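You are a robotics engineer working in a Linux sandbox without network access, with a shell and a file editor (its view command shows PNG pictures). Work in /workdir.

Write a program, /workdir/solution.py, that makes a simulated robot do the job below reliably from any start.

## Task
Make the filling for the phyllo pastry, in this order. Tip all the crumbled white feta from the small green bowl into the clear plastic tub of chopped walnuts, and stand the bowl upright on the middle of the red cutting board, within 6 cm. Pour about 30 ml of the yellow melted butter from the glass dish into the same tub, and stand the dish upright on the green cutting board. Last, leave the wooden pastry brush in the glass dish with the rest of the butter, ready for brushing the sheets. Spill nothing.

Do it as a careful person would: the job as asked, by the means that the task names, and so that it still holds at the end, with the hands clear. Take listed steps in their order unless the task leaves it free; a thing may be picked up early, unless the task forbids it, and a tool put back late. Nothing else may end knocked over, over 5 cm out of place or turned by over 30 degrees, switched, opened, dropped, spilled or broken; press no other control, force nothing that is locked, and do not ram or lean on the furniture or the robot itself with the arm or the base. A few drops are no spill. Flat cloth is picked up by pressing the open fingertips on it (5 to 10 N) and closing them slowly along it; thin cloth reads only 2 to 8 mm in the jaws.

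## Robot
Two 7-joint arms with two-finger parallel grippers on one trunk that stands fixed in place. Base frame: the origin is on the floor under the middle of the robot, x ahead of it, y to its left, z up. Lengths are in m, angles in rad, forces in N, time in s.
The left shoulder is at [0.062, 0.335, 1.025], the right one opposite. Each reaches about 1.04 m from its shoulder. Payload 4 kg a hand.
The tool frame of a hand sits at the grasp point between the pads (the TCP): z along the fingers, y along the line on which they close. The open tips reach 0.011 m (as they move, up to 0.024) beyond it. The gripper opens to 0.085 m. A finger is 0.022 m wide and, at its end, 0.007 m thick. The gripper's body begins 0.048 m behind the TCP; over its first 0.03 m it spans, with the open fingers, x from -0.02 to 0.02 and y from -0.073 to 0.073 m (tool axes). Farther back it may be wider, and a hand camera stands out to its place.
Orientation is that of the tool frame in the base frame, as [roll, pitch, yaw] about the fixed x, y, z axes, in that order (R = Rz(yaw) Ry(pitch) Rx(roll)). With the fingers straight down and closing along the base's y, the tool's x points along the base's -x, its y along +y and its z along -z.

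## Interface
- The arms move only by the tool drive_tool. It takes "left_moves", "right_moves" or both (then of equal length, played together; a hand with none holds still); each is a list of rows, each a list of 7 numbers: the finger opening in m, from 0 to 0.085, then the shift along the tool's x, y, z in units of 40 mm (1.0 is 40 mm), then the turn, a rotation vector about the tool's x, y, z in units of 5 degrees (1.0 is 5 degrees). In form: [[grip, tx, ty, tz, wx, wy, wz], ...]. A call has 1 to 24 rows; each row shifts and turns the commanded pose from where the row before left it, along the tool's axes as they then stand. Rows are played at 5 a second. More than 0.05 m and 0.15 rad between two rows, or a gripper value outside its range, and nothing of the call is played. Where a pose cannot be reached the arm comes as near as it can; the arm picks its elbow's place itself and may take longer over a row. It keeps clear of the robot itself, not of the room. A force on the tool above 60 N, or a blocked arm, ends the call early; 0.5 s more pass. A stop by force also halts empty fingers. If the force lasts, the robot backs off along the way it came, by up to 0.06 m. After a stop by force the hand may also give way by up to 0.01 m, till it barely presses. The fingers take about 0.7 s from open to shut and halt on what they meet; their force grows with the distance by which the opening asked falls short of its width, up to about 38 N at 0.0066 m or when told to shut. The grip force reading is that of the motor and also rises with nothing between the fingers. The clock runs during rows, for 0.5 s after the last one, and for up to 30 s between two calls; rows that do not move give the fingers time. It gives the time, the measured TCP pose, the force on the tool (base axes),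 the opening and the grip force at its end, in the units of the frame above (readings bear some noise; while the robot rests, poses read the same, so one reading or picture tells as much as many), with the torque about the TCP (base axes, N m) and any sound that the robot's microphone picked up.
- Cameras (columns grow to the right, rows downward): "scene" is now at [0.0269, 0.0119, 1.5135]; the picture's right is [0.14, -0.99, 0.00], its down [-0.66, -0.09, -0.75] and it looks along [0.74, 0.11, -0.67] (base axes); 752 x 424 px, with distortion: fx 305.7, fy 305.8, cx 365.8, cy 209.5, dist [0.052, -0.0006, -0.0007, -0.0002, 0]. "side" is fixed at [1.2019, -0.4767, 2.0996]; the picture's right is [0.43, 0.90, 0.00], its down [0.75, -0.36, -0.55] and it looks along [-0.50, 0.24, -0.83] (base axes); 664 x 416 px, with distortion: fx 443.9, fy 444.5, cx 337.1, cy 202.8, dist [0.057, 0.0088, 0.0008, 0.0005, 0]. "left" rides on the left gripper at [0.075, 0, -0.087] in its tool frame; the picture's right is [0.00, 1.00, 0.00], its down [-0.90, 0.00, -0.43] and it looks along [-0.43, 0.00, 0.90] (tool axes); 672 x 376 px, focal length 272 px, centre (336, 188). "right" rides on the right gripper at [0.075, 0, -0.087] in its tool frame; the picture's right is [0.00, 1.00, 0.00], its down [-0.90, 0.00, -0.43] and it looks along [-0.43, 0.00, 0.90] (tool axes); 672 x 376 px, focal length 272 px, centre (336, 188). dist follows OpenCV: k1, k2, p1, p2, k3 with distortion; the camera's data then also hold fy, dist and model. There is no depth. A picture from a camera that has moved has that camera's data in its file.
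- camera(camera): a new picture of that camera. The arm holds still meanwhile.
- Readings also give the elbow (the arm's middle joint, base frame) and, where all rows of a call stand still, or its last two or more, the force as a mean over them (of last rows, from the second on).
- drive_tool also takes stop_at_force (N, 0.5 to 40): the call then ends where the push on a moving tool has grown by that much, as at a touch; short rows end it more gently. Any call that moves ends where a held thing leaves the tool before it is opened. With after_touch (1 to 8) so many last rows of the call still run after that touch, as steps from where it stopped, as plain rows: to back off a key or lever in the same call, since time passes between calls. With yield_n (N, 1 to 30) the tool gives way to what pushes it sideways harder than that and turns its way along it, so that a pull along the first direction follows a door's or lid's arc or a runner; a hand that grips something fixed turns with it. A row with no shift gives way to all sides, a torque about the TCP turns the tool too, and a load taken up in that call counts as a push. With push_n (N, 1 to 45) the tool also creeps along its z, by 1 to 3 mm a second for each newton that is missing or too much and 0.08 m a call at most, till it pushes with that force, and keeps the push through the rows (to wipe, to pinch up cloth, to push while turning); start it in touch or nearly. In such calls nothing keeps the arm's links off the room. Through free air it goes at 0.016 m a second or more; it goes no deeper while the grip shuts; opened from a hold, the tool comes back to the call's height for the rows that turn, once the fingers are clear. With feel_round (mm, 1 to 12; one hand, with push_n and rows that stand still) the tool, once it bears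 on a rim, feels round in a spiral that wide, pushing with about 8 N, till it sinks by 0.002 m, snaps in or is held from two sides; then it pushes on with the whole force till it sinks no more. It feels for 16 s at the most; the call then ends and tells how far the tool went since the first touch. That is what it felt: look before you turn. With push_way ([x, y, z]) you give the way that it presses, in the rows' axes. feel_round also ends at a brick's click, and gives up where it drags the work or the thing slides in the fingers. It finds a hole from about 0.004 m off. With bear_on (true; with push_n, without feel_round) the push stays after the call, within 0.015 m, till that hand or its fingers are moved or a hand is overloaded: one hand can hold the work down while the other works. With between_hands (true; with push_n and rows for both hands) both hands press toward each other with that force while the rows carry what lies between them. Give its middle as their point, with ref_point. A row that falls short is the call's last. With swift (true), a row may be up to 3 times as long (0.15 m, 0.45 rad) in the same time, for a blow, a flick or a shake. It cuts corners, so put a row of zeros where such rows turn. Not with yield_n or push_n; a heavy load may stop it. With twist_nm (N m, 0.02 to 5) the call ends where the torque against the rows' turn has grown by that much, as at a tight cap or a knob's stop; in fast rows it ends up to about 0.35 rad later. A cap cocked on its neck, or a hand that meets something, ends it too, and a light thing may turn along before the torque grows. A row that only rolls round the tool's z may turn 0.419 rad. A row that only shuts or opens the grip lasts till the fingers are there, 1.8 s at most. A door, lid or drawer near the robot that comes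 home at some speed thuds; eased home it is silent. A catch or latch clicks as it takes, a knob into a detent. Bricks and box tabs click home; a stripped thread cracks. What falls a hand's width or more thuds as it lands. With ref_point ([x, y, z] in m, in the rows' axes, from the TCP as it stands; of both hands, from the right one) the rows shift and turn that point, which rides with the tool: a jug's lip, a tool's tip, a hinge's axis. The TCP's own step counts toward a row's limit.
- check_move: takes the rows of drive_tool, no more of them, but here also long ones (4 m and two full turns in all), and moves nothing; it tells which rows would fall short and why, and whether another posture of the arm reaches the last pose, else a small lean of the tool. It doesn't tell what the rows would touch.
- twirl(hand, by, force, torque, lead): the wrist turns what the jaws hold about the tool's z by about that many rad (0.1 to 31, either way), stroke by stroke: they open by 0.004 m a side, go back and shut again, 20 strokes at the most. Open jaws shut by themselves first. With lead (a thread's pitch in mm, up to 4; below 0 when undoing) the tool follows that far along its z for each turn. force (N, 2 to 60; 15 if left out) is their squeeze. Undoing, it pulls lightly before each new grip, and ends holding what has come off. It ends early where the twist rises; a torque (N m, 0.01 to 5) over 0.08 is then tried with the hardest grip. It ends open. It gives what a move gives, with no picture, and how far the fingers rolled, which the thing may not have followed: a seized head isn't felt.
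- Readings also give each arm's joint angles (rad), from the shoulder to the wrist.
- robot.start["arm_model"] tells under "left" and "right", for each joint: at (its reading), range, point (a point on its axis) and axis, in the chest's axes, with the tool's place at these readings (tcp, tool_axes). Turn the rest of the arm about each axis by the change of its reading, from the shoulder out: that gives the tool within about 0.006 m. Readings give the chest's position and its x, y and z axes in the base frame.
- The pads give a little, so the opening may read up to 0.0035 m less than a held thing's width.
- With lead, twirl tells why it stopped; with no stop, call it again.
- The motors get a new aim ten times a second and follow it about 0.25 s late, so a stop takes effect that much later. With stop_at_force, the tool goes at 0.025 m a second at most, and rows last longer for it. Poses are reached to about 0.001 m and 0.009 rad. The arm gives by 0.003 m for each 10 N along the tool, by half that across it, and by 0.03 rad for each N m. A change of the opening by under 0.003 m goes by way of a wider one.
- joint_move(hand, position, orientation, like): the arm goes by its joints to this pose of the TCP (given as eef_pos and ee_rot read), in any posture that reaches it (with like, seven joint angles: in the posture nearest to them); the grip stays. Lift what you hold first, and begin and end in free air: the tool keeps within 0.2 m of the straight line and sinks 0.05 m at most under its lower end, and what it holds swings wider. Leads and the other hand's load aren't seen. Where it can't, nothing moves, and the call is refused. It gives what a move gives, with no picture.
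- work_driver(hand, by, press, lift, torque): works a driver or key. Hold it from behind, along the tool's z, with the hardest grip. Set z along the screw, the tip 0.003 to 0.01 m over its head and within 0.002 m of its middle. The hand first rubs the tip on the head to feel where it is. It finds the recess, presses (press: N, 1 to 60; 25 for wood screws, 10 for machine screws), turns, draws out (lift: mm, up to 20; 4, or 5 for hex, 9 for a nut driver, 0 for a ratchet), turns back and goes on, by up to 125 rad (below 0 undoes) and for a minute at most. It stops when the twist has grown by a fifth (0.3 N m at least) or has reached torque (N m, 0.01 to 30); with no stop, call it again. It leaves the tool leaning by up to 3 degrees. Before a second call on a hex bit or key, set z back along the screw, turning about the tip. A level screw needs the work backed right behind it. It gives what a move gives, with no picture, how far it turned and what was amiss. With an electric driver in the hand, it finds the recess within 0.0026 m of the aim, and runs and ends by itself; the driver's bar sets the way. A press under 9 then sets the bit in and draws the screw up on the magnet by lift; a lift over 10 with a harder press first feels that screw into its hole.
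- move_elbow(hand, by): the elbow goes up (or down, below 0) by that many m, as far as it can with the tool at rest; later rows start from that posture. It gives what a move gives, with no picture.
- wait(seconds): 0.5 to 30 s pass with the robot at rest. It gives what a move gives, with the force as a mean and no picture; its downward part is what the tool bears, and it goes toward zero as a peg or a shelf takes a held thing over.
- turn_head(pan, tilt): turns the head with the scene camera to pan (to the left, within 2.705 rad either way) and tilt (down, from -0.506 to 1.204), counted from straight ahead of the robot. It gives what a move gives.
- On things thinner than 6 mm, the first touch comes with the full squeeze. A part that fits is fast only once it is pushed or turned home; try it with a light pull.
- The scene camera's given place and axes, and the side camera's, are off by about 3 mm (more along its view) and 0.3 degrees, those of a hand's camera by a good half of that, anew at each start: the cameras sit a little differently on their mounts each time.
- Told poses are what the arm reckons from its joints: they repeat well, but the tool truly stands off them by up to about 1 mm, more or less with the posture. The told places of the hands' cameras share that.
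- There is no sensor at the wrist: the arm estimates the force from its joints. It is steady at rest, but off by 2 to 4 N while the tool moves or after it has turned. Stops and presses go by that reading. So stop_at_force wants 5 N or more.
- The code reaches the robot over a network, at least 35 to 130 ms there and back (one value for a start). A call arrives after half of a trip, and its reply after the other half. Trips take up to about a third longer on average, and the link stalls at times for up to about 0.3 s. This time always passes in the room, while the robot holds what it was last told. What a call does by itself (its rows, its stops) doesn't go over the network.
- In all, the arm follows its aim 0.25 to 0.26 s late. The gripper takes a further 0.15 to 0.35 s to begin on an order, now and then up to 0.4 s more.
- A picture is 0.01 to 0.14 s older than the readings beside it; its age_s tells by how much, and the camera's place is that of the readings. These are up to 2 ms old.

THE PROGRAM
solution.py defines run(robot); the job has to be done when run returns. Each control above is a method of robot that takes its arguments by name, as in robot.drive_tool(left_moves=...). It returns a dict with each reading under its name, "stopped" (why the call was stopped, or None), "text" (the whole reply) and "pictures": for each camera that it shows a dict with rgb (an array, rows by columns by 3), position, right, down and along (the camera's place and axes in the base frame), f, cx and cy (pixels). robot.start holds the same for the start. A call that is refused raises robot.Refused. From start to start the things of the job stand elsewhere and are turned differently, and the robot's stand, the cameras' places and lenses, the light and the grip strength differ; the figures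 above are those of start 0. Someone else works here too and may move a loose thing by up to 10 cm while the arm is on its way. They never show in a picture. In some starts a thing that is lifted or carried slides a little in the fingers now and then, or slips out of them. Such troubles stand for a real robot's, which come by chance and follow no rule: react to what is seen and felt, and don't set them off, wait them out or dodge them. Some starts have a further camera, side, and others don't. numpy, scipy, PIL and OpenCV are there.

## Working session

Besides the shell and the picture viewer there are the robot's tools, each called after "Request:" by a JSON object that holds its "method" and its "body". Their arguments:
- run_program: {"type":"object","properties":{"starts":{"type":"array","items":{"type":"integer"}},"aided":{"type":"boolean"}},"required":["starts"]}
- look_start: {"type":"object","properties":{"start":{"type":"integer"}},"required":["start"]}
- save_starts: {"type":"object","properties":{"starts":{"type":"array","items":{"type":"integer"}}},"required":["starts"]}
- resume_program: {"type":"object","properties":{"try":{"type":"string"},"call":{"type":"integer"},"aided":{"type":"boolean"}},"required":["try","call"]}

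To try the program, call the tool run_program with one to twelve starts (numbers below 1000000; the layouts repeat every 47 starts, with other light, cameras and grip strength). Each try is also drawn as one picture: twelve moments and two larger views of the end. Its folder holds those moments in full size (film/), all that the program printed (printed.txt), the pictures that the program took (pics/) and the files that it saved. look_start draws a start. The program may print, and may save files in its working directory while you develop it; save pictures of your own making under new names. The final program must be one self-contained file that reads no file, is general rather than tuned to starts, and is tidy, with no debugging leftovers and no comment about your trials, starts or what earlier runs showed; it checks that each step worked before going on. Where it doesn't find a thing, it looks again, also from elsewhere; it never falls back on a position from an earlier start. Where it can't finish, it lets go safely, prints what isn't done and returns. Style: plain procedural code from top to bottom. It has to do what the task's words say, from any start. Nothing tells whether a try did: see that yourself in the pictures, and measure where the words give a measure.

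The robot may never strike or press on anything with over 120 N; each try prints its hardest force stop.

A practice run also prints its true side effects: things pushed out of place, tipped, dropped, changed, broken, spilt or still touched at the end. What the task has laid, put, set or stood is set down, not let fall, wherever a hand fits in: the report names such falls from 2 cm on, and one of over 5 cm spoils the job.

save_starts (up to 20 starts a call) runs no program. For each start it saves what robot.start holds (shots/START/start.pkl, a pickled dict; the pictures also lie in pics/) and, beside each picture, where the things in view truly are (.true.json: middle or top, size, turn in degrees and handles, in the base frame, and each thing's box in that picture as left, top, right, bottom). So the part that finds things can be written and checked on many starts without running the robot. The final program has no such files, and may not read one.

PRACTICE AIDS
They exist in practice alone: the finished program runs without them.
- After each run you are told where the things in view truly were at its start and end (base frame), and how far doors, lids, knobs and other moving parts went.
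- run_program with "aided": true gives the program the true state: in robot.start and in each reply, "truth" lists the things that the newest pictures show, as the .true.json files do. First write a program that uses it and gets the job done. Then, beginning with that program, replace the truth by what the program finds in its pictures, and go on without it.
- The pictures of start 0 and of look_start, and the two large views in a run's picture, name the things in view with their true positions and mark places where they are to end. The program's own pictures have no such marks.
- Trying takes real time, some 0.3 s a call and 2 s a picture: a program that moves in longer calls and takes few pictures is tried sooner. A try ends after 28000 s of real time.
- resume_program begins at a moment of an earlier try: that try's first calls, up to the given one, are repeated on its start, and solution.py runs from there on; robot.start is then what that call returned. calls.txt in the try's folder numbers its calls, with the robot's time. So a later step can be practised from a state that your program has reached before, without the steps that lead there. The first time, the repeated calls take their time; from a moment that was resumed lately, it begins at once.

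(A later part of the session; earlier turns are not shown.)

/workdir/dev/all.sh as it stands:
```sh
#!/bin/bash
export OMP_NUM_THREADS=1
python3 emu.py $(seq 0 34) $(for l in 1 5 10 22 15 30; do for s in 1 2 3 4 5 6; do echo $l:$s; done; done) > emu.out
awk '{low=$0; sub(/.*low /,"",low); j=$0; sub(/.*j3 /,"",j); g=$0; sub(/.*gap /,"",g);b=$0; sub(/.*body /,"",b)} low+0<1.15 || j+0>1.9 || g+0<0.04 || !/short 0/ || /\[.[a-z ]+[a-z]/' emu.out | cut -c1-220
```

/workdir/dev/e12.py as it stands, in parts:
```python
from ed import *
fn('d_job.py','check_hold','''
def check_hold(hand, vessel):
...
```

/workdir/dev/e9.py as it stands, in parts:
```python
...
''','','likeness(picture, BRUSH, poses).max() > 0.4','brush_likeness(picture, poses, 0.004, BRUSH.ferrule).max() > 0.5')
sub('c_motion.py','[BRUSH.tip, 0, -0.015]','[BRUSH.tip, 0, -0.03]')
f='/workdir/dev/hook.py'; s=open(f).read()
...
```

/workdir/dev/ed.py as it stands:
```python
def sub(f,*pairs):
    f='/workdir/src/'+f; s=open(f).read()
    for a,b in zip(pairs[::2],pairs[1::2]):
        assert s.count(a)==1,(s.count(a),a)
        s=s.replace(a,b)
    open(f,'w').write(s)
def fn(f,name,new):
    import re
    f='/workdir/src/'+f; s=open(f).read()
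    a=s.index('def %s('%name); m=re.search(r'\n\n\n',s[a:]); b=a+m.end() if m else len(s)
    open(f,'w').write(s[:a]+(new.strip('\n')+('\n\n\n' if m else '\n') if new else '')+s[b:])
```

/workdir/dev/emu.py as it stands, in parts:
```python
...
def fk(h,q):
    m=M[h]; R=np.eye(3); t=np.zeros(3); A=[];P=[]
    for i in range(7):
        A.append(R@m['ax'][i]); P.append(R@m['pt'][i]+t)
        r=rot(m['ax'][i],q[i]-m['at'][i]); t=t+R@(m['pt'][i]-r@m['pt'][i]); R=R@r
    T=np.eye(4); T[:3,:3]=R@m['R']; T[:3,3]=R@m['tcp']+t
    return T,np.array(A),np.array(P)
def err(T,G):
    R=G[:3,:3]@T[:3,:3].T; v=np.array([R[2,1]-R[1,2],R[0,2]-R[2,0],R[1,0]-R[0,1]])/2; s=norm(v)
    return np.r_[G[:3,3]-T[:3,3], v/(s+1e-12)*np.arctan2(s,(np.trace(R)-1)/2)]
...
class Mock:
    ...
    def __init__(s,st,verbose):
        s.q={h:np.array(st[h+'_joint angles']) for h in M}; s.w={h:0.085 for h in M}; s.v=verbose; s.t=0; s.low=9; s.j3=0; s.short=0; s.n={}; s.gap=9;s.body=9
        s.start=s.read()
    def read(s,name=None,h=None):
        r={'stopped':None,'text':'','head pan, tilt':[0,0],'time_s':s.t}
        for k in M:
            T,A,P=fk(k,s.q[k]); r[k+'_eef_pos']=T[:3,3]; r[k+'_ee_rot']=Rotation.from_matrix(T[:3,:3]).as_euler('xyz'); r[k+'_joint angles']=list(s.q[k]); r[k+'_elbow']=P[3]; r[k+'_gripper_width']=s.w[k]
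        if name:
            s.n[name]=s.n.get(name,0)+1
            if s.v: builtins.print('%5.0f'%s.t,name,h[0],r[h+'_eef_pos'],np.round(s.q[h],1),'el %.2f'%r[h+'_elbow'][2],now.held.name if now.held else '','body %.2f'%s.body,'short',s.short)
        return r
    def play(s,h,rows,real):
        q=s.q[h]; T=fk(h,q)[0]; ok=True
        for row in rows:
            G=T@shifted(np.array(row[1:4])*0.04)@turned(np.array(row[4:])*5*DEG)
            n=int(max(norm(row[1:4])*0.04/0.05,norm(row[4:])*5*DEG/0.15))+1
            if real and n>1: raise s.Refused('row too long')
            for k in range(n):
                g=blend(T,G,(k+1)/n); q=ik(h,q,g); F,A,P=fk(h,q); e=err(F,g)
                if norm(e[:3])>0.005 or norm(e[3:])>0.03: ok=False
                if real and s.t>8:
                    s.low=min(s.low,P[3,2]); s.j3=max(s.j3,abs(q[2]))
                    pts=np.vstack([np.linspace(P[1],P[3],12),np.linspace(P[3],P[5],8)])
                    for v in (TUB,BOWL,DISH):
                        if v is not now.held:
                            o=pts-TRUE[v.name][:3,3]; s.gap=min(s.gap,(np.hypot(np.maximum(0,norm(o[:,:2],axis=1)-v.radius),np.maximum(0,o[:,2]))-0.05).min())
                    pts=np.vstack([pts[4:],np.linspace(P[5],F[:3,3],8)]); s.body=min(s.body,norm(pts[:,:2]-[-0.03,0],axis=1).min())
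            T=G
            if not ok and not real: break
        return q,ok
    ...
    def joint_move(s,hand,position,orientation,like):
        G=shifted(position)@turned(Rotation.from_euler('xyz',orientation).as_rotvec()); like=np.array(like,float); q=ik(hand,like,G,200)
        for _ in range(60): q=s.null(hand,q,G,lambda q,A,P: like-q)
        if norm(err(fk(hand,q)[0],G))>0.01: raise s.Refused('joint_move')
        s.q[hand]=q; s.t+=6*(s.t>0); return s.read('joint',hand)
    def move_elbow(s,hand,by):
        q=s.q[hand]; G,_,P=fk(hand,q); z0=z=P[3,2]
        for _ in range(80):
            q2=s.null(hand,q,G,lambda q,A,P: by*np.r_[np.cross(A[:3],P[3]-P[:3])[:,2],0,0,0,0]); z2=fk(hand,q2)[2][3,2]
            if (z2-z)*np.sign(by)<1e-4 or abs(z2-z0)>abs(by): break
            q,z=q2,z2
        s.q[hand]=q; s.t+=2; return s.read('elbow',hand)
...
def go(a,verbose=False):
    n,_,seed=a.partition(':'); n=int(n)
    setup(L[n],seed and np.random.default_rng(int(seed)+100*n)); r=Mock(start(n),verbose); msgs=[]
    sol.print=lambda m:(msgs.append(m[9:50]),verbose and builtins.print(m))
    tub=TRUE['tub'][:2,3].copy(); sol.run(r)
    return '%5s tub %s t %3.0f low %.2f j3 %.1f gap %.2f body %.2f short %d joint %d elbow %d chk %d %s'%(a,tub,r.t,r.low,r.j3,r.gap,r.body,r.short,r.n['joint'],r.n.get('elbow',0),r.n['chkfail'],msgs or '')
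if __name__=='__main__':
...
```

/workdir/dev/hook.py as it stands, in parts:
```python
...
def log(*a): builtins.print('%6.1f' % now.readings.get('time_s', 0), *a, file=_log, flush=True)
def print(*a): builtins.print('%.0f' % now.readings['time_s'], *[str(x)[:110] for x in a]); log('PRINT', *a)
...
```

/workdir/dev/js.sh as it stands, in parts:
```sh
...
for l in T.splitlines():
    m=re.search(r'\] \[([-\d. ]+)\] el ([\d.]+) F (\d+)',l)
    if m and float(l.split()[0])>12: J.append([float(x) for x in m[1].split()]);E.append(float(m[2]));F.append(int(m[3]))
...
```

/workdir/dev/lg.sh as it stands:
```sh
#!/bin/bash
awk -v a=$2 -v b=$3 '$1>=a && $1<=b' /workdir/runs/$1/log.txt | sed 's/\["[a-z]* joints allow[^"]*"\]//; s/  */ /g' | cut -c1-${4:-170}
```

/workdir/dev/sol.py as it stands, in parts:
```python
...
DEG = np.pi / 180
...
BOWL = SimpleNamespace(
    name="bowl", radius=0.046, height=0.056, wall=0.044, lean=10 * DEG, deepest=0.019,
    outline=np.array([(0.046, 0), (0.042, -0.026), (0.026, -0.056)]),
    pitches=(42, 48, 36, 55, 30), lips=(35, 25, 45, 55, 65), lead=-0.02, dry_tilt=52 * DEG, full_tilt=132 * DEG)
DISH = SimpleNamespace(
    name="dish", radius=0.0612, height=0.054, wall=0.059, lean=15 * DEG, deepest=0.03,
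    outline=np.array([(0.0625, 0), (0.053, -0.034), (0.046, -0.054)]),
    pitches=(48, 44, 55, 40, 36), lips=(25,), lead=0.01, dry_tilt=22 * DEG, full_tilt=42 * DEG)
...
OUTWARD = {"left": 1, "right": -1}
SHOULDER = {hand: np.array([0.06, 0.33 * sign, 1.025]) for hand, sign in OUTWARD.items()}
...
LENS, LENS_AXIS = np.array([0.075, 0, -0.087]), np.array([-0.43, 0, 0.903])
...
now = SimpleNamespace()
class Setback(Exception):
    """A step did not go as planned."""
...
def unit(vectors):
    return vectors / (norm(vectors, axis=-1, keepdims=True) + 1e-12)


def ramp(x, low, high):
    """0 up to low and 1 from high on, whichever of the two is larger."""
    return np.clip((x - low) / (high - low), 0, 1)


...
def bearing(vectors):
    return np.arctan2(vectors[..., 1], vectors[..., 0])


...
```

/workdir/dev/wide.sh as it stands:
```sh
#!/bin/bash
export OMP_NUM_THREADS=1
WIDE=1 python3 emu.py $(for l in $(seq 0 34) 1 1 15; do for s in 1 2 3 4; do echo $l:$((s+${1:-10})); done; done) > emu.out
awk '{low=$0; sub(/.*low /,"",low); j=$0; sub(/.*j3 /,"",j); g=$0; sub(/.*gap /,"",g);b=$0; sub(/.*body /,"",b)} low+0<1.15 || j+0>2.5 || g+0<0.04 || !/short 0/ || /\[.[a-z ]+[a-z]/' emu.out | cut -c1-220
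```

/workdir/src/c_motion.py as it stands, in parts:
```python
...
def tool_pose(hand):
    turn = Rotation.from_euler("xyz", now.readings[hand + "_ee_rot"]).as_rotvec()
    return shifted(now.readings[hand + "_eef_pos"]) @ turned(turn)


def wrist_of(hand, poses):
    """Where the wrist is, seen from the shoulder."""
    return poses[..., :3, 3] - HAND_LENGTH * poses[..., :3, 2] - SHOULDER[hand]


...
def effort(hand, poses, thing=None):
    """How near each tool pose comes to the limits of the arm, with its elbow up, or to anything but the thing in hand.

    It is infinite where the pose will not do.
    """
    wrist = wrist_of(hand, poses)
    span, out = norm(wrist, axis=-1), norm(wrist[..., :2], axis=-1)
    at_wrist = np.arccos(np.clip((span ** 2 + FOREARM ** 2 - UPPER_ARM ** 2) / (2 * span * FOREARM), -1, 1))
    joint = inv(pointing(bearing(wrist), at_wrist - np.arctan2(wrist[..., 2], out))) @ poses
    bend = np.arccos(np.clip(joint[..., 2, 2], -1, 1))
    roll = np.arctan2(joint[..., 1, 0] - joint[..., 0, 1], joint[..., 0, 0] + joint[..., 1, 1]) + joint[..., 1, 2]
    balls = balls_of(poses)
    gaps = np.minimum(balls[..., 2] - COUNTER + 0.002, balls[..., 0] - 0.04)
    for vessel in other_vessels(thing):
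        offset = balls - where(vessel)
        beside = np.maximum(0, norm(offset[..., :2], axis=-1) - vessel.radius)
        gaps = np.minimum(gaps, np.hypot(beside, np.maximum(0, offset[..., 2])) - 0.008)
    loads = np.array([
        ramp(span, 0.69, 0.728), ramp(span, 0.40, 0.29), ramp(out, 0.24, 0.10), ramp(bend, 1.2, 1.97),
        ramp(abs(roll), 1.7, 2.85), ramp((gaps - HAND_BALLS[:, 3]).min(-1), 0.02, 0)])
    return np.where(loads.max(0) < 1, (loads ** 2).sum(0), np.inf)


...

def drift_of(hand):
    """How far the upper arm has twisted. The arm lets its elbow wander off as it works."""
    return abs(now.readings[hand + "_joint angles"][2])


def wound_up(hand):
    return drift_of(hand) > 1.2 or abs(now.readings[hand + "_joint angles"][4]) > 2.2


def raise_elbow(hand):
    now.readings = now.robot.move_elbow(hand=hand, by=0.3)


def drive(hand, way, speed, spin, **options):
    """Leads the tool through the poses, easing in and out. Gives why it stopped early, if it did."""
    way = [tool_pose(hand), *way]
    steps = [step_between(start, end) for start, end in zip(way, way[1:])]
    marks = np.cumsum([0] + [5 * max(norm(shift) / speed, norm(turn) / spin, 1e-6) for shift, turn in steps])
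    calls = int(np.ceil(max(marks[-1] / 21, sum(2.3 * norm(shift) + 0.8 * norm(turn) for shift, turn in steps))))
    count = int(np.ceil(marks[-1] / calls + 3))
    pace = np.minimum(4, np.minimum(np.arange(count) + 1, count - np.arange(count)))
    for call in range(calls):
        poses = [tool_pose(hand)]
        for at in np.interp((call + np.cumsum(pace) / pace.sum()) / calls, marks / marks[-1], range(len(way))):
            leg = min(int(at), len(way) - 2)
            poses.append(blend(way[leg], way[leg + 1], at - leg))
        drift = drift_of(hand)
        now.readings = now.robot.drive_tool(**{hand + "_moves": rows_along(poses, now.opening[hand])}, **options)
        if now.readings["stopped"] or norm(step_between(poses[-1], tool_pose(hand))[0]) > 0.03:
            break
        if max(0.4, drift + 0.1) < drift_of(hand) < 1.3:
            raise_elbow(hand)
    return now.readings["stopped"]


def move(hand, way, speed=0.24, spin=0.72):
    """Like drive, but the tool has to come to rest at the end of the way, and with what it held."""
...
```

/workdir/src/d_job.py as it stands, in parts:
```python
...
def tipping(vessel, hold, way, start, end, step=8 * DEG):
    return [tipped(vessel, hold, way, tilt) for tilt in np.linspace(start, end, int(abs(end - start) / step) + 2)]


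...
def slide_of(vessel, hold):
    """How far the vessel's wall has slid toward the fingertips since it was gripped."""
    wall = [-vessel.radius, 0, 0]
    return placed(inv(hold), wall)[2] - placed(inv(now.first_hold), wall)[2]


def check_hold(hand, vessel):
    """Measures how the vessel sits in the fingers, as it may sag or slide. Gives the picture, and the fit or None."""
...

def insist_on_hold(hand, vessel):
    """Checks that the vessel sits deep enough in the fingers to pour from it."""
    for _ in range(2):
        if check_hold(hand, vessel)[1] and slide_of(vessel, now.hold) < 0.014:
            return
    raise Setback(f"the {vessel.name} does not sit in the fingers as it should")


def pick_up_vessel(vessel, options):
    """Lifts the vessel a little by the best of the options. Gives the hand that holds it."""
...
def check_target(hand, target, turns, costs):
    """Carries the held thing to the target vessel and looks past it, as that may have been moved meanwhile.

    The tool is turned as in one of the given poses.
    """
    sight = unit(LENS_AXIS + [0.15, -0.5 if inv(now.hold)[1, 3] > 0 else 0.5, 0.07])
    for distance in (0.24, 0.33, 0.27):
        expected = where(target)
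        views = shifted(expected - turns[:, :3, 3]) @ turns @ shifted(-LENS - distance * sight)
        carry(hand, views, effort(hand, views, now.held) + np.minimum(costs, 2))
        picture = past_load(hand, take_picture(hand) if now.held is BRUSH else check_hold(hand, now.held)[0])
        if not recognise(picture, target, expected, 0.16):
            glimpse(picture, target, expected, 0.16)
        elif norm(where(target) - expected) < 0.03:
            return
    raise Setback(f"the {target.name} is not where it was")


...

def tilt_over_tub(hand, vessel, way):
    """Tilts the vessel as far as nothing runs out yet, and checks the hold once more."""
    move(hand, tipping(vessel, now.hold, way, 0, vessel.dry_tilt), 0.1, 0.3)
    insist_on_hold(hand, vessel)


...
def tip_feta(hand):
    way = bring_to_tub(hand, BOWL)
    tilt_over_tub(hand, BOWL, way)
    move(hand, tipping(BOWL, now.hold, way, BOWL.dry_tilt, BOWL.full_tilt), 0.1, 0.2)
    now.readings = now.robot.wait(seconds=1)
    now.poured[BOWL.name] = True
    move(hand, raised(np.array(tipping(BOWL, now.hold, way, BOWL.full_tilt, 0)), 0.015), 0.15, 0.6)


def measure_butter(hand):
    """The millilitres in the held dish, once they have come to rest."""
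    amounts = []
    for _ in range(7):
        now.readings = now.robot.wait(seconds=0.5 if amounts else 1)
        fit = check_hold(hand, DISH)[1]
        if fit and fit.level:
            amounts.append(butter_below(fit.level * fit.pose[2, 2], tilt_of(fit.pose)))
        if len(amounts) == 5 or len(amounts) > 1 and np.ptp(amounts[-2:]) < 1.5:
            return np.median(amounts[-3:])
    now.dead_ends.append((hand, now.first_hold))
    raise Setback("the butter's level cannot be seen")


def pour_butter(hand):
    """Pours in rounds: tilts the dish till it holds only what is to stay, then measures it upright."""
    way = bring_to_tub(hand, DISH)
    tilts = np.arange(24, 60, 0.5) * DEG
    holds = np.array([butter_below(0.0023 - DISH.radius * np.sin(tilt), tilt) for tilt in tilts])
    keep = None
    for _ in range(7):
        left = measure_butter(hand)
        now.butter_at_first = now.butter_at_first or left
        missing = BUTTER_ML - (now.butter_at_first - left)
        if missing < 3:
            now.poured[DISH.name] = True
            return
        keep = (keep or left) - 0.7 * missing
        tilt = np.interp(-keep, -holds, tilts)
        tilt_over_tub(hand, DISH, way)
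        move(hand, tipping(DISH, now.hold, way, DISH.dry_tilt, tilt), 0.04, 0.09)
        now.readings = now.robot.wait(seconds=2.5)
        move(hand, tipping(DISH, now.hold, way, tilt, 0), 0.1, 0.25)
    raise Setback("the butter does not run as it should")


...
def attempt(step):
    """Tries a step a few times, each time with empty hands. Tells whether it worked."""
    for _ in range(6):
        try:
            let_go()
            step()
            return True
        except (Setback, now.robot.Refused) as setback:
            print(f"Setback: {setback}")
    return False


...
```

```bash
cd /workdir/dev; for s in 57 95; do ./lg.sh 025_start$s 0 600 260 | grep -B9 -A2 -m1 "leant" | sed 's/ w 0[^I[]*/ /' | cut -c1-200; echo; done;  for s in 69 95; do ./lg.sh 025_start$s 0 600 260 | grep -A14 -m1 "measure_butter" | sed 's/\] \[[^]]*\]/]/; s/ w 0[^I[]*/ /' | cut -c1-130; echo; done
```

```text
 170.2 drive l [0.8428, 0.2173, 0.9892] [-0.1 1. -0.2 0.8 -0.6 1. 1.6] el 1.27 F 2 
 172.7 drive l [0.8432, 0.2171, 0.9901] [-0.1 1. -0.2 0.8 -0.6 1. 1.6] el 1.27 F 2 
 174.0 drive l [0.8377, 0.2175, 1.0093] [-0.1 0.9 -0.2 0.8 -0.6 1. 1.6] el 1.27 F 3 IN dish [-21. -48. 31.] tilt 2 
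 176.0 SEE 20 check_hold dish s 0.42 slide 1 V 114.7 tilt 3.0 true 2 err [-1.5 -0.3 -3. ]
 176.0 drive l [0.8119, 0.2154, 1.0984] [-0.1 0.8 -0.1 0.7 -0.5 1.2 1.4] el 1.31 F 3 IN dish [-21. -47. 31.] tilt 2 
 179.8 drive l [0.7476, 0.1554, 1.1034] [ 0.4 0.5 0.3 1.3 -0.3 0.6 0.6] el 1.40 F 2 IN dish [-21. -48. 32.] tilt 2 
 182.9 drive l [0.5797, 0.201, 1.1121] [ 1.4 0.3 1.1 1.7 0.4 0.8 -0.6] el 1.42 F 3 IN dish [-20. -48. 32.] tilt 1 
 185.7 move_ l [0.5799, 0.201, 1.1124] [ 1.3 0.3 0.9 1.7 0.5 0.8 -0.7] el 1.43 F 4 IN dish [-20. -48. 31.] tilt 1 ['left hand out of reach, approached as far as the arm can']
 187.0 drive l [0.4068, 0.2741, 1.1212] [ 1.7 -0. 0.9 1.9 0.8 1.4 -1.4] el 1.45 F 3 IN dish [-20. -48. 32.] tilt 1 
 189.8 drive l [0.2397, 0.3501, 1.1293] [ 1.8 -0.3 0.6 2.1 0.6 1.9 -2.1] el 1.43 F 20 IN dish [-18. -46. 34.] tilt 2 ['the left upper arm leant on something, up to 18 N']
 194.3 SEE 21 check_hold dish s 0.64 slide 3 V 123.4 tilt 2.5 true 2 err [ 1.4 -2.1 -2.8]
 194.3 SEE 21 recognise tub True [0.352 0.38 1.023] err 2.1

 180.1 SEE 17 recognise dish True [0.715 0.654 0.994] err 4.3
 180.1 drive l [0.6788, 0.6116, 0.9897] [-0.9 0.7 -0.4 1.3 -0.5 0.8 1.8] el 1.34 F 2 
 182.4 drive l [0.6789, 0.6119, 0.9903] [-0.9 0.7 -0.4 1.3 -0.5 0.8 1.8] el 1.34 F 3 
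 183.8 drive l [0.679, 0.6122, 1.0088] [-0.9 0.7 -0.4 1.3 -0.5 0.8 1.7] el 1.34 F 4 IN dish [-20. -47. 32.] tilt 2 
 185.7 SEE 18 check_hold dish s 0.34 slide 3 V 101.1 tilt 3.3 true 2 err [ 0.1 -1.2 -2.7]
 185.7 drive l [0.6787, 0.6121, 1.099] [-0.9 0.6 -0.4 1.1 -0.5 1. 1.6] el 1.36 F 3 IN dish [-20. -48. 32.] tilt 2 
 189.2 drive l [0.66, 0.4646, 1.1071] [0.2 0.3 0.5 1.6 0.1 0.5 0.1] el 1.43 F 2 IN dish [-20. -48. 32.] tilt 1 
 192.2 drive l [0.4468, 0.4119, 1.1191] [ 1. -0. 0.6 1.9 0.8 1.2 -1.2] el 1.45 F 3 IN dish [-19. -47. 32.] tilt 1 
 195.2 move_ l [0.4469, 0.4122, 1.1191] [ 1. -0. 0.6 1.9 0.8 1.2 -1.2] el 1.45 F 3 IN dish [-20. -47. 32.] tilt 1 ['left hand out of reach, approached as far as the arm can']
 196.0 drive l [0.2232, 0.4063, 1.1314] [ 1.1 -0.2 0.3 2.1 0.6 1.9 -1.9] el 1.43 F 6 IN dish [-20. -47. 32.] tilt 1 ['the left upper arm leant on something, up to 5 N']
 199.0 SEE 19 check_hold dish s 0.67 slide 7 V 118.9 tilt 1.4 true 1 err [-0.6 2.1 -4.1]
 199.0 SEE 19 recognise tub True [0.327 0.467 1.023] err 2.4

 214.3 SEE 23 measure_butter 121.9
 214.3 drive l [0.4179, 0.2505, 1.1298] el 1.44 F 3 IN dish [-20. -47. 37.] tilt 22 
 217.3 SEE 24 check_hold dish s 0.52 slide 6 V 103.7 tilt 21.6 true 22 err [-1.8 -0.1 -1.6]
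 217.3 drive l [0.4163, 0.262, 1.1439] el 1.43 F 3 IN dish [-20. -47. 36.] tilt 34 
 221.3 move_ l [0.4164, 0.2618, 1.1438] el 1.43 F 3 IN dish [-20. -46. 36.] tilt 34 ['left hand out of reach, approached as far as
 225.2 drive l [0.4179, 0.2408, 1.0971] el 1.44 F 3 IN dish [-21. -47. 36.] tilt 1 
 230.3 SEE 25 check_hold dish s 0.55 slide 6 V 101.1 tilt 0.3 true 1 err [-1.7 -0.1 -2.1]
 231.8 SEE 26 check_hold dish s 0.55 slide 6 V 101.7 tilt 0.3 true 1 err [-1.7 -0.1 -2.1]
 231.8 SEE 26 measure_butter 101.4
 231.8 drive l [0.4181, 0.2515, 1.1315] el 1.44 F 3 IN dish [-20. -47. 36.] tilt 23 
 234.7 SEE 27 check_hold dish s 0.47 slide 8 V 88.5 tilt 20.3 true 23 err [-1.4 0.3 -3.7]
 234.7 drive l [0.415, 0.2636, 1.1476] el 1.43 F 3 IN dish [-21. -47. 36.] tilt 37 
 238.9 move_ l [0.4151, 0.2634, 1.1473] el 1.43 F 3 IN dish [-20. -47. 36.] tilt 37 ['left hand out of reach, approached as far as
 243.7 drive l [0.4192, 0.2411, 1.099] el 1.44 F 1 IN dish [-21. -47. 37.] tilt 2 
 249.0 SEE 28 check_hold dish s 0.55 slide 6 V 83.7 tilt 1.6 true 2 err [-1.3 0.5 -2.5]

 206.4 SEE 21 measure_butter 118.6
 206.4 drive l [0.4085, 0.4099, 1.1281] el 1.44 F 3 IN dish [-19. -47. 32.] tilt 22 
 209.4 SEE 22 check_hold dish s 0.50 slide 12 V 124.9 tilt 18.6 true 22 err [ 1. 2.4 -10.4]
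 209.4 drive l [0.3976, 0.4198, 1.151] el 1.43 F 3 IN dish [-20. -47. 32.] tilt 37 
 217.6 drive l [0.415, 0.402, 1.1044] el 1.44 F 1 IN dish [-20. -47. 32.] tilt 5 
 222.7 SEE 23 check_hold dish s 0.61 slide 5 V 79.1 tilt 4.5 true 5 err [-0.4 1.3 -3.9]
 224.2 SEE 24 check_hold dish s 0.63 slide 5 V 79.5 tilt 4.6 true 5 err [-0.4 1.2 -3.8]
 224.2 SEE 24 measure_butter 79.3
 224.2 drive l [0.4237, 0.6659, 1.1013] el 1.44 F 2 IN dish [-19. -47. 32.] tilt 2 
 227.9 move_ l [0.4239, 0.666, 1.1015] el 1.44 F 2 IN dish [-20. -47. 32.] tilt 2 ['left hand out of reach, approached as far as t
 228.8 drive l [0.308, 0.8372, 1.0387] el 1.42 F 3 IN dish [-20. -47. 32.] tilt 0 
 232.2 SEE 25 check_hold dish s 0.57 slide 4 V 76.9 tilt 1.2 true 0 err [-0.4 0.9 -2.9]
 232.2 SEE 25 recognise brush False 
 232.2 drive l [0.3079, 0.8376, 1.0193] el 1.42 F 1 IN dish [-20. -47. 32.] tilt 1 
 234.6 drive l [0.3077, 0.8379, 1.0058] el 1.41 F 2 IN dish [-20. -48. 32.] tilt 1 stopped in row 10 (left hand): the force on the
```

```bash
cd /workdir/dev; python3 - <<'E'
import re,glob,numpy as np,collections
A=[];U=[];B=[]
for f in sorted(glob.glob('../runs/02[1-5]*/log.txt')):
    for l in open(f):
        m=re.search(r'check_hold (\w+) s (\S+) slide (\S+) V (\S+) tilt (\S+) true (\S+)',l)
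        if m:
            t,T=float(m[5]),float(m[6])
            if m[1]=='dish' and T>15: A.append((t,T))
            elif m[1]=='dish': U.append((t,T))
            elif T>30: B.append((t,T))
for X,c in ((A,22),(B,52),(U,0)):
    X=np.array(X); print(len(X),'fit-true',sorted(collections.Counter(np.round(X[:,0]-X[:,1]).astype(int).tolist()).items()),'true-cmd',sorted(collections.Counter((X[:,1]-c).astype(int).tolist()).items()))
E
./lg.sh 025_start57 0 600 130 | grep -B6 -A4 -m1 "el 0.9"; ./lg.sh 025_start48 0 600 130 | grep -B7 -A4 -m1 "el 1.1[0-4]"
```

```text
42 fit-true [(-3, 2), (-2, 3), (-1, 17), (0, 17), (1, 3)] true-cmd [(-1, 14), (0, 23), (1, 5)]
22 fit-true [(0, 1), (1, 3), (2, 7), (3, 4), (4, 3), (5, 4)] true-cmd [(-3, 2), (-2, 5), (-1, 5), (0, 8), (1, 2)]
192 fit-true [(-2, 3), (-1, 32), (0, 114), (1, 35), (2, 8)] true-cmd [(0, 47), (1, 75), (2, 36), (3, 15), (4, 8), (5, 6), (7, 1), (8, 1), (9, 3)]
 96.9 SEE 10 recognise tub True [0.354 0.381 1.023] err 3.1
 96.9 drive l [0.404, 0.2871, 1.1106] [ 1.4 0.2 0.8 1.8 0.6 1.5 -1.7] el 1.44 F 2 w 0.0045 24.4 IN bowl [-26. -38. 40.] tilt 1 
 99.7 move_ l [0.4036, 0.2868, 1.1106] [ 1.4 0.2 0.8 1.8 0.6 1.5 -1.7] el 1.44 F 3 w 0.0045 24.3 IN bowl [-26. -37. 40.] tilt 1 ['
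 100.6 drive l [0.3924, 0.3298, 1.134] [ 1.3 -0.6 0.7 1.9 0.6 1.2 -1.8] el 1.38 F 3 w 0.0045 24.2 IN bowl [-26. -38. 40.] tilt 52 
 105.1 SEE 11 check_hold bowl s 0.66 slide 13 V -0.0 tilt 56.6 true 52 err [ 0.3 -2.2 -4.3]
 105.1 drive l [0.3764, 0.3802, 1.1319] [ 1.2 -1.1 0.8 2.1 0.6 1. -1.9] el 1.22 F 2 w 0.0045 24.4 IN bowl [-26. -37. 40.] tilt 83 
 110.8 drive l [0.361, 0.4362, 1.0987] [ 1.1 -1.8 1. 2.2 0.5 0.9 -1.8] el 0.93 F 2 w 0.0045 24.1 IN bowl [-26. -37. 40.] tilt 127 
 116.0 move_ l [0.3616, 0.4356, 1.0982] [ 1. -1.1 1.7 2.2 -0.6 0.9 -0.5] el 1.22 F 3 w 0.0045 24.2 IN bowl [-25. -38. 39.] tilt 12
 121.3 drive l [0.3755, 0.3836, 1.1462] [ 0.5 -0.5 1. 2.1 -0.5 1. -0.7] el 1.40 F 2 w 0.0045 24.1 IN bowl [-26. -38. 39.] tilt 85 
 123.9 drive l [0.3923, 0.3178, 1.1586] [ 0.1 -0.3 -0.1 1.8 0.2 1.1 -1.4] el 1.43 F 3 w 0.0045 24.0 IN bowl [-26. -37. 40.] tilt 4
 126.6 drive l [0.4025, 0.2814, 1.13] [ 0.4 0.2 -0.6 1.7 0.9 1.7 -2. ] el 1.44 F 3 w 0.0045 23.8 IN bowl [-26. -37. 40.] tilt 7 
 94.5 move_ l [0.6091, 0.3578, 1.1147] [ 0.9 0.2 0.8 1.8 0.7 0.7 -1.5] el 1.43 F 3 w 0.0076 40.9 IN bowl [-25. 37. 33.] tilt 4 ['l
 95.3 drive l [0.3661, 0.3453, 1.12] [ 1.4 -0.2 0.5 2.1 0.9 1.5 -2.3] el 1.44 F 4 w 0.0076 40.3 IN bowl [-24. 37. 33.] tilt 6 
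 97.9 SEE 11 check_hold bowl s 0.71 slide 6 V 0.0 tilt 5.8 true 6 err [ 1.2 1.1 -3.8]
 97.9 SEE 11 recognise tub True [0.324 0.469 1.023] err 2.2
 97.9 drive l [0.5707, 0.4008, 1.1285] [ 1.3 -0.1 1.2 2. 0.9 0.5 -1.4] el 1.44 F 4 w 0.0076 40.7 IN bowl [-24. 37. 33.] tilt 5 
 100.7 move_ l [0.5706, 0.4007, 1.1284] [ 1.3 -0.1 1.2 2. 0.9 0.5 -1.4] el 1.44 F 4 w 0.0076 40.6 IN bowl [-25. 38. 33.] tilt 5 ['
 101.6 drive l [0.5239, 0.5279, 1.1265] [ 1.4 -1. 1.1 1.8 0.9 0.9 -0.2] el 1.25 F 5 w 0.0071 41.2 IN bowl [-24. 37. 35.] tilt 4 
 103.9 drive l [0.3125, 0.5707, 1.1107] [ 1.1 -1.3 0.8 1.7 0.6 1.5 0.4] el 1.12 F 5 w 0.0071 40.2 IN bowl [-23. 38. 35.] tilt 1 
 106.3 drive l [0.3283, 0.5353, 1.1309] [ 1.2 -0.7 0.8 1.9 0.9 1.6 0.3] el 1.34 F 4 w 0.0071 40.3 IN bowl [-23. 37. 35.] tilt 51 
 110.6 SEE 12 check_hold bowl s 0.64 slide 10 V 0.0 tilt 53.2 true 51 err [ 0.6 1.3 -3.6]
 110.6 drive l [0.3461, 0.4861, 1.125] [ 1.3 -0.2 0.9 2. 0.9 1.6 0.2] el 1.44 F 4 w 0.0071 40.8 IN bowl [-23. 38. 34.] tilt 88 
 116.0 move_ l [0.3461, 0.4862, 1.125] [ 1.3 -0.2 0.9 2. 0.9 1.6 0.2] el 1.44 F 4 w 0.0071 39.9 IN bowl [-24. 38. 35.] tilt 88 ['l
```

```bash
cd /workdir/dev; export OMP_NUM_THREADS=1; python3 - <<'E'
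import re,glob,numpy as np
R=[]
for f in sorted(glob.glob('../runs/025*/log.txt')):
    p=None
    for l in open(f):
        m=re.search(r'\] \[([-\d. ]+)\] el ([\d.]+)',l)
        if m:
            c=[float(x) for x in m[1].split()][1:3]+[float(m[2])]
            if 'move_' in l: R.append(p+c)
            p=c
R=np.array(R); s0=abs(np.sin(R[:,0])*np.sin(R[:,1])); s1=abs(np.sin(R[:,3])*np.sin(R[:,4]))
for a in np.arange(0,0.8,0.1):
    k=(s0>=a)&(s0<a+0.1); print('%.1f'%a,k.sum(),np.round([s1[k].mean(),s1[k].max(),(R[k,5]-R[k,2]).mean()],2) if k.any() else '')
from ed import *
fn('c_motion.py','drift_of','''
def elbow_sway(hand):
    """How far the elbow has wandered aside from its highest place, as the arm lets it do: from 0 to 1."""
    return abs(np.sin(now.readings[hand + "_joint angles"][1:3]).prod())
''')
fn('c_motion.py','wound_up','''
def wound_up(hand):
    angles = now.readings[hand + "_joint angles"]
    return abs(angles[2]) > 1.2 or abs(angles[4]) > 2.2
''')
sub('c_motion.py','drift = drift_of(hand)','sway = elbow_sway(hand)','if max(0.4, drift + 0.1) < drift_of(hand) < 1.3:','if elbow_sway(hand) > max(0.25, sway + 0.03):',
'marks[-1] / 21','marks[-1] / 14',
'''        ramp(abs(roll), 1.7, 2.85), ramp(''','''        ramp(abs(roll), 1.7, 2.85), ramp(norm(poses[..., :2, 3] - SHOULDER[hand][:2], axis=-1), 0.3, 0.22),
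        ramp(''')
fn('d_job.py','insist_on_hold','''
def insist_on_hold(hand, vessel):
    """Checks that the vessel sits deep enough in the fingers to pour from it. Gives the fit."""
    for _ in range(3):
        fit = check_hold(hand, vessel)[1]
        if fit and slide_of(vessel, now.hold) < 0.014:
            return fit
    raise Setback(f"the {vessel.name} does not sit in the fingers as it should")
''')
fn('d_job.py','tilt_over_tub','')
sub('d_job.py','''    tilt_over_tub(hand, BOWL, way)
''','''    insist_on_hold(hand, BOWL)
    move(hand, tipping(BOWL, now.hold, way, 0, BOWL.dry_tilt), 0.1, 0.3)
''','''        tilt_over_tub(hand, DISH, way)
''','''        move(hand, tipping(DISH, now.hold, way, 0, DISH.dry_tilt), 0.1, 0.2)
''','''        fit = check_hold(hand, DISH)[1]
        if fit and fit.level:''','''        fit = insist_on_hold(hand, DISH)
        if fit.level:''',
'''    sight = unit(LENS_AXIS + [0.15, -0.5 if inv(now.hold)[1, 3] > 0 else 0.5, 0.07])
''','''    side = -1 if inv(now.hold)[1, 3] > 0 else 1
    sights = unit(LENS_AXIS + [[[0.15, 0.5 * side, 0.07]], [[-0.2, 0.6 * side, -0.1]]])
''','distance * sight)','distance * sights)','+ np.minimum(costs, 2))','+ np.minimum(costs, 2) + [[0], [0.4]])','for _ in range(6):\n        try','for _ in range(10):\n        try')
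s=open('emu.py').read()
s=s.replace("(z2-z)*np.sign(by)<1e-4","(z2-z)*np.sign(by)<1e-4 or abs(np.sin(q[1:3]).prod())<0.15")
s=s.replace("pts=np.vstack([pts[4:],np.linspace(P[5],F[:3,3],8)]); s.body=min(s.body,norm(pts[:,:2]-[-0.03,0],axis=1).min())","c=(F@inv(now.hold) if now.held else F)[:3,3]; s.body=min(s.body,norm(pts[:12]-c,axis=1).min()-0.11)")
open('emu.py','w').write(s)
E
sed -i 's/g+0<0.04/g+0<0.04 || b+0<0.03/' all.sh wide.sh; ./build.sh; ./all.sh;  awk '{for(i=1;i<NF;i++){if($i=="t")t+=$(i+1); if($i=="elbow")e+=$(i+1)}} END{print t/NR,e/NR}' emu.out
```

```text
0.0 41 [ 0.04  0.12 -0.  ]
0.1 45 [0.12 0.19 0.  ]
0.2 32 [0.14 0.23 0.01]
0.3 26 [0.19 0.32 0.01]
0.4 13 [0.18 0.31 0.02]
0.5 8 [0.22 0.27 0.03]
0.6 3 [0.17 0.22 0.04]
0.7 0 
    1 tub [0.33 0.47] t 238 low 1.34 j3 2.1 gap 0.14 body 0.10 short 0 joint 3 elbow 6 chk 0 
   10 tub [0.35 0.38] t 251 low 1.23 j3 2.7 gap 0.10 body 0.09 short 0 joint 3 elbow 8 chk 0 
   22 tub [0.39 0.34] t 248 low 1.20 j3 2.1 gap 0.08 body 0.15 short 0 joint 3 elbow 5 chk 0 
  1:1 tub [0.37 0.45] t 232 low 1.31 j3 3.1 gap 0.14 body 0.15 short 0 joint 2 elbow 8 chk 0 
  1:2 tub [0.29 0.48] t 244 low 1.34 j3 2.1 gap 0.12 body 0.11 short 0 joint 3 elbow 6 chk 0 
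  1:3 tub [0.31 0.44] t 250 low 1.30 j3 2.7 gap 0.11 body 0.11 short 1 joint 4 elbow 6 chk 0 
  1:4 tub [0.36 0.49] t 234 low 1.34 j3 2.1 gap 0.14 body 0.16 short 0 joint 3 elbow 5 chk 0 
  1:5 tub [0.34 0.52] t 237 low 1.34 j3 2.1 gap 0.15 body 0.15 short 0 joint 3 elbow 5 chk 0 
  1:6 tub [0.37 0.42] t 245 low 1.32 j3 2.1 gap 0.14 body 0.13 short 0 joint 3 elbow 8 chk 0 
  5:2 tub [0.4  0.37] t 287 low 1.15 j3 2.7 gap 0.09 body 0.13 short 2 joint 3 elbow 12 chk 16 ['the left hand fell short']
  5:4 tub [0.38 0.34] t 651 low 1.17 j3 0.9 gap 0.06 body 0.21 short 0 joint 2 elbow 60 chk 400 ['the arm cannot take the bowl where it has', 'the arm cannot take the bowl where it has', 'the arm cannot take the bowl whe
  5:6 tub [0.41 0.37] t 247 low 1.17 j3 2.8 gap 0.09 body 0.12 short 0 joint 3 elbow 11 chk 0 
 10:1 tub [0.36 0.33] t 245 low 1.23 j3 2.9 gap 0.09 body 0.10 short 0 joint 3 elbow 6 chk 0 
 10:3 tub [0.32 0.36] t 1198 low 1.22 j3 2.8 gap 0.06 body 0.11 short 20 joint 2 elbow 151 chk 0 ['the left hand fell short', 'the left hand fell short', 'the left hand fell short', 'the left hand fell short', 'the left 
 10:4 tub [0.3  0.35] t 272 low 1.23 j3 2.9 gap 0.06 body 0.10 short 0 joint 4 elbow 14 chk 0 
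 10:5 tub [0.31 0.43] t 266 low 1.23 j3 2.7 gap 0.07 body 0.11 short 0 joint 3 elbow 12 chk 0 
 10:6 tub [0.33 0.39] t 1140 low 1.22 j3 2.7 gap 0.08 body 0.12 short 20 joint 2 elbow 122 chk 0 ['the left hand fell short', 'the left hand fell short', 'the left hand fell short', 'the left hand fell short', 'the left 
 22:3 tub [0.37 0.34] t 256 low 1.20 j3 2.1 gap 0.07 body 0.11 short 0 joint 3 elbow 8 chk 0 
 22:5 tub [0.38 0.37] t 288 low 1.20 j3 3.1 gap 0.09 body 0.15 short 1 joint 4 elbow 18 chk 7 
 15:2 tub [ 0.47 -0.27] t 242 low 1.23 j3 2.7 gap 0.12 body 0.14 short 1 joint 3 elbow 9 chk 0 
 15:4 tub [ 0.46 -0.28] t 242 low 1.23 j3 2.7 gap 0.12 body 0.13 short 1 joint 3 elbow 9 chk 0 
 30:2 tub [ 0.43 -0.24] t 247 low 1.23 j3 2.7 gap 0.12 body 0.17 short 1 joint 3 elbow 9 chk 0 
271.38 13.8451
```

```bash
cd /workdir/dev; export OMP_NUM_THREADS=1; sed -i 's/prod())<0.15/prod())<0.2/' emu.py; python3 - <<'E'
from ed import *
sub('c_motion.py','if elbow_sway(hand) > max(0.25, sway + 0.03):','if elbow_sway(hand) > max(0.3, sway + 0.03) and not wound_up(hand):')
E
./build.sh; sed -i 's/j+0>1.9/j+0>2.9/' all.sh; ./all.sh; python3 emu.py -v 5:4 | grep -B8 -m1 Setback
```

```text
   23 tub [0.45 0.18] t 252 low 1.01 j3 2.9 gap 0.02 body 0.22 short 0 joint 2 elbow 11 chk 0 
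  1:1 tub [0.37 0.45] t 241 low 1.26 j3 3.1 gap 0.14 body 0.15 short 1 joint 4 elbow 3 chk 0 
  1:6 tub [0.37 0.42] t 241 low 0.85 j3 2.5 gap 0.14 body 0.12 short 1 joint 4 elbow 3 chk 0 
  5:2 tub [0.4  0.37] t 277 low 1.15 j3 1.9 gap 0.09 body 0.14 short 2 joint 3 elbow 7 chk 16 ['the left hand fell short']
  5:4 tub [0.38 0.34] t 631 low 1.17 j3 1.0 gap 0.06 body 0.21 short 0 joint 2 elbow 50 chk 400 ['the arm cannot take the bowl where it has', 'the arm cannot take the bowl where it has', 'the arm cannot take the bowl whe
 10:3 tub [0.32 0.36] t 253 low 0.80 j3 2.8 gap 0.07 body 0.14 short 0 joint 3 elbow 8 chk 0 
 22:6 tub [0.4  0.38] t 250 low 1.20 j3 2.4 gap 0.11 body 0.11 short 1 joint 3 elbow 5 chk 0 
   59 drive l [0.97 0.   1.02] [ 0.4  1.2 -0.   0.5  0.3  0.5 -0.5] el 1.19 bowl body 0.21 short 0
   62 drive l [0.94 0.02 1.1 ] [ 0.4  1.  -0.   0.6  0.3  0.6 -0.5] el 1.25 bowl body 0.21 short 0
   64 drive l [0.73 0.01 1.1 ] [ 1.1  0.7  0.7  1.3  0.6  0.5 -1.4] el 1.35 bowl body 0.21 short 0
   66 elbow l [0.73 0.01 1.1 ] [ 0.9  0.6  0.3  1.3  1.   0.6 -1.7] el 1.36 bowl body 0.21 short 0
   69 drive l [0.54 0.08 1.1 ] [ 1.3  0.4  0.4  1.7  1.   1.1 -2.1] el 1.41 bowl body 0.21 short 0
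   71 drive l [0.37 0.19 1.09] [ 1.6  0.2  0.4  2.1  0.9  1.4 -2.5] el 1.44 bowl body 0.21 short 0
   73 elbow l [0.37 0.19 1.09] [ 1.6  0.2  0.4  2.1  0.9  1.4 -2.5] el 1.44 bowl body 0.21 short 0
   75 elbow l [0.37 0.19 1.09] [ 1.6  0.2  0.4  2.1  0.9  1.4 -2.5] el 1.44 bowl body 0.21 short 0
Setback: the arm cannot take the bowl where it has to goTraceback (most recent call last):
  File "/workdir/dev/emu.py", line 133, in <module>
    if sys.argv[1]=='-v': builtins.print(go(sys.argv[2],True))
                                         ~~^^^^^^^^^^^^^^^^^^
  File "/workdir/dev/emu.py", line 130, in go
    tub=TRUE['tub'][:2,3].copy(); sol.run(r)
                                  ~~~~~~~^^^
  File "/workdir/dev/sol.py", line 1217, in run
    while steps and attempt(steps[0][0]):
                    ~~~~~~~^^^^^^^^^^^^^
  File "/workdir/dev/sol.py", line 1201, in attempt
    step()
    ~~~~^^
  File "/workdir/dev/sol.py", line 1147, in add_feta
    if feta_in_bowl(empty_and_stand(BOWL, RED, tip_feta)):
                    ~~~~~~~~~~~~~~~^^^^^^^^^^^^^^^^^^^^^
  File "/workdir/dev/sol.py", line 1002, in empty_and_stand
    move(hand, [aloft(hand, tool_pose(hand), vessel, now.hold)], 0.05)
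    ~~~~^^^^^^^^^^^^^^^^^^^^^^^^^^^^^^^^^^^^^^^^^^^^^^^^^^^^^^^^^^^^^^
  File "/workdir/dev/sol.py", line 551, in move
    stopped = drive(hand, way, speed, spin)
  File "/workdir/dev/sol.py", line 541, in drive
    now.readings = now.robot.drive_tool(**{hand + "_moves": rows_along(poses, now.opening[hand])}, **options)
                   ~~~~~~~~~~~~~~~~~~~~^^^^^^^^^^^^^^^^^^^^^^^^^^^^^^^^^^^^^^^^^^^^^^^^^^^^^^^^^^^^^^^^^^^^^^
  File "/workdir/dev/emu.py", line 70, in drive_tool
    return s.read('drive',h)
           ~~~~~~^^^^^^^^^^^
  File "/workdir/dev/emu.py", line 45, in read
    if s.v: builtins.print('%5.0f'%s.t,name,h[0],r[h+'_eef_pos'],np.round(s.q[h],1),'el %.2f'%r[h+'_elbow'][2],now.held.name if now.held else '','body %.2f'%s.body,'short',s.short)
            ~~~~~~~~~~~~~~^^^^^^^^^^^^^^^^^^^^^^^^^^^^^^^^^^^^^^^^^^^^^^^^^^^^^^^^^^^^^^^^^^^^^^^^^^^^^^^^^^^^^^^^^^^^^^^^^^^^^^^^^^^^^^^^^^^^^^^^^^^^^^^^^^^^^^^^^^^^^^^^^^^^^^^^^^
BrokenPipeError: [Errno 32] Broken pipe
```

```bash
cd /workdir/dev; export OMP_NUM_THREADS=1; python3 - <<'E'
from ed import *
fn('c_motion.py','elbow_sway','''
def twist_of(hand):
    """How far the upper arm has twisted and swayed aside, as the arm lets it do while it works."""
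    _, lean, twist = now.readings[hand + "_joint angles"][:3]
    return abs(twist)
''')
fn('c_motion.py','raise_elbow','''
def joints_to(hand, goal, wrist_angles):
    """Moves the arm by its joints, into the posture with the elbow up."""
    now.readings = now.robot.joint_move(
        hand=hand, position=goal[:3, 3].tolist(),
        orientation=Rotation.from_matrix(goal[:3, :3]).as_euler("xyz").tolist(),
        like=[-OUTWARD[hand] * float(bearing(wrist_of(hand, goal))), 0.3, 0, 1.2, *wrist_angles])
    return now.readings["stopped"]


def raise_elbow(hand):
    joints_to(hand, tool_pose(hand), now.readings[hand + "_joint angles"][4:])
''')
sub('c_motion.py','sway = elbow_sway(hand)','twist = twist_of(hand)','if elbow_sway(hand) > max(0.3, sway + 0.03) and not wound_up(hand):','if twist_of(hand) > max(0.5, twist + 0.1):')
s=open('emu.py').read()
s=s.replace("        s.q[hand]=q; s.t+=6*(s.t>0);","""        if norm(err(fk(hand,s.q[hand])[0],G))<0.02:
            e=np.array([err(G,fk(hand,x)[0]) for x in np.linspace(s.q[hand],q,7)]); d=np.array([-e[:,2].min()*1000,norm(e[:,:2],axis=1).max()*1000,norm(e[:,3:5],axis=1).max()/DEG])
            if s.v: builtins.print('dev',d)
            k=int(now.held is not None); s.dev[k]=np.maximum(s.dev[k],d)
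        s.t+=(1+2.5*abs(q-s.q[hand]).max())*(s.t>0); s.q[hand]=q;""").replace("s.body=9","s.body=9;s.dev=np.zeros((2,3))").replace("chk %d %s'","chk %d %s %s'").replace("msgs or '')","' '.join('%.0f'%x for x in r.dev.ravel()),msgs or '')")
open('emu.py','w').write(s)
E
./build.sh; ./all.sh; sed 's/tub.*\] t/t/' emu.out | cut -c1-120 | awk 'NR%3==0'
```

```text
  5:2 tub [0.4  0.37] t 284 low 1.12 j3 2.2 gap 0.10 body 0.16 short 0 joint 18 elbow 0 chk 15 10 1 1 96 41 24 
  5:4 tub [0.38 0.34] t 644 low 1.16 j3 1.3 gap 0.05 body 0.21 short 0 joint 55 elbow 0 chk 400 3 5 1 41 13 6 ['the arm cannot take the bowl where it has', 'the arm cannot take the bowl where it has', 'the arm cannot tak
    2 t 234 low 1.19 j3 1.6 gap 0.11 body 0.24 short 0 joint 17 elbow 0 chk 0 33 21 5 29 9 3 
    5 t 234 low 1.17 j3 1.3 gap 0.10 body 0.13 short 0 joint 11 elbow 0 chk 0 3 1 0 43 11 6 
    8 t 238 low 1.19 j3 1.5 gap 0.11 body 0.26 short 0 joint 18 elbow 0 chk 0 38 20 6 14 5 2 
   11 t 246 low 1.20 j3 1.7 gap 0.13 body 0.33 short 0 joint 15 elbow 0 chk 0 75 31 12 19 7 3 
   14 t 256 low 1.20 j3 1.8 gap 0.11 body 0.23 short 0 joint 15 elbow 0 chk 0 39 30 6 10 3 1 
   17 t 221 low 1.18 j3 1.0 gap 0.15 body 0.26 short 0 joint 12 elbow 0 chk 0 17 2 2 6 3 1 
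   20 t 267 low 1.24 j3 1.5 gap 0.15 body 0.31 short 0 joint 13 elbow 0 chk 0 56 12 9 7 1 1 
   23 t 264 low 1.20 j3 1.7 gap 0.13 body 0.28 short 0 joint 15 elbow 0 chk 0 85 24 14 7 3 1 
   26 t 232 low 1.29 j3 1.3 gap 0.16 body 0.19 short 0 joint 13 elbow 0 chk 0 36 12 5 8 2 1 
   29 t 268 low 1.17 j3 1.1 gap 0.11 body 0.31 short 0 joint 14 elbow 0 chk 0 28 5 4 13 3 2 
   32 t 234 low 1.20 j3 1.4 gap 0.11 body 0.23 short 0 joint 16 elbow 0 chk 0 45 14 7 11 2 1 
  1:1 t 246 low 1.31 j3 1.9 gap 0.14 body 0.14 short 0 joint 13 elbow 0 chk 0 6 2 1 62 6 9 
  1:4 t 234 low 1.34 j3 1.5 gap 0.14 body 0.17 short 0 joint 8 elbow 0 chk 0 8 3 1 9 3 1 
  5:1 t 247 low 1.17 j3 1.2 gap 0.12 body 0.14 short 0 joint 14 elbow 0 chk 0 11 1 1 37 11 5 
  5:4 t 644 low 1.16 j3 1.3 gap 0.05 body 0.21 short 0 joint 55 elbow 0 chk 400 3 5 1 41 13 6 ['the arm cannot take the 
 10:1 t 251 low 1.23 j3 1.7 gap 0.09 body 0.13 short 0 joint 11 elbow 0 chk 0 4 2 1 7 33 13 
 10:4 t 272 low 1.22 j3 1.2 gap 0.05 body 0.10 short 0 joint 17 elbow 0 chk 0 3 11 2 9 70 19 
 22:1 t 240 low 1.21 j3 0.8 gap 0.13 body 0.19 short 0 joint 13 elbow 0 chk 0 8 2 1 7 2 1 
 22:4 t 247 low 1.20 j3 1.4 gap 0.11 body 0.14 short 0 joint 10 elbow 0 chk 0 51 12 8 2 2 0 
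 15:1 t 241 low 1.17 j3 1.2 gap 0.10 body 0.16 short 0 joint 11 elbow 0 chk 0 3 5 1 4 1 1 
 15:4 t 242 low 1.17 j3 1.1 gap 0.10 body 0.13 short 0 joint 11 elbow 0 chk 0 6 3 1 12 2 2 
 30:1 t 242 low 1.17 j3 1.1 gap 0.10 body 0.20 short 0 joint 9 elbow 0 chk 0 13 15 4 6 1 1 
 30:4 t 243 low 1.17 j3 1.1 gap 0.10 body 0.19 short 0 joint 9 elbow 0 chk 0 13 15 4 6 1 1 
```

```bash
cd /workdir/dev; export OMP_NUM_THREADS=1; python3 - <<'E'
from ed import *
fn('c_motion.py','twist_of','''
def elbow_sway(hand):
    """How far the elbow has wandered aside from its highest place, as the arm lets it do: from 0 to 1."""
    return abs(np.sin(now.readings[hand + "_joint angles"][1:3]).prod())
''')
fn('c_motion.py','joints_to','')
fn('c_motion.py','raise_elbow','''
def raise_elbow(hand):
    now.readings = now.robot.move_elbow(hand=hand, by=0.3)
''')
sub('c_motion.py','twist = twist_of(hand)','sway = elbow_sway(hand)','if twist_of(hand) > max(0.5, twist + 0.1):','if elbow_sway(hand) > max(0.7 if wound_up(hand) else 0.28, sway + 0.03):')
E
./build.sh; ./all.sh;  python3 emu.py -v 1:1 | sed 's/  */ /g; s/\[ /[/g; s/body.....//' | grep -B24 -m1 "short 1" | cat
```

```text
   23 tub [0.45 0.18] t 254 low 1.01 j3 2.9 gap 0.02 body 0.22 short 0 joint 2 elbow 12 chk 0 0 0 0 0 0 0 
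  1:1 tub [0.37 0.45] t 225 low 1.31 j3 3.1 gap 0.14 body 0.14 short 0 joint 2 elbow 4 chk 0 0 0 0 0 0 0 
  1:6 tub [0.37 0.42] t 247 low 0.85 j3 2.5 gap 0.14 body 0.12 short 1 joint 4 elbow 4 chk 0 0 0 0 0 0 0 
  5:2 tub [0.4  0.37] t 285 low 1.15 j3 1.9 gap 0.09 body 0.14 short 2 joint 3 elbow 9 chk 16 0 0 0 0 0 0 ['the left hand fell short']
  5:4 tub [0.38 0.34] t 635 low 1.17 j3 1.0 gap 0.06 body 0.21 short 0 joint 2 elbow 51 chk 400 0 0 0 0 0 0 ['the arm cannot take the bowl where it has', 'the arm cannot take the bowl where it has', 'the arm cannot take 
  5:5 tub [0.47 0.4 ] t 291 low 1.14 j3 3.0 gap 0.12 body 0.13 short 2 joint 3 elbow 11 chk 0 0 0 0 0 0 0 ['the left hand fell short']
 22:6 tub [0.4  0.38] t 254 low 1.20 j3 2.4 gap 0.11 body 0.11 short 1 joint 3 elbow 6 chk 0 0 0 0 0 0 0 
```

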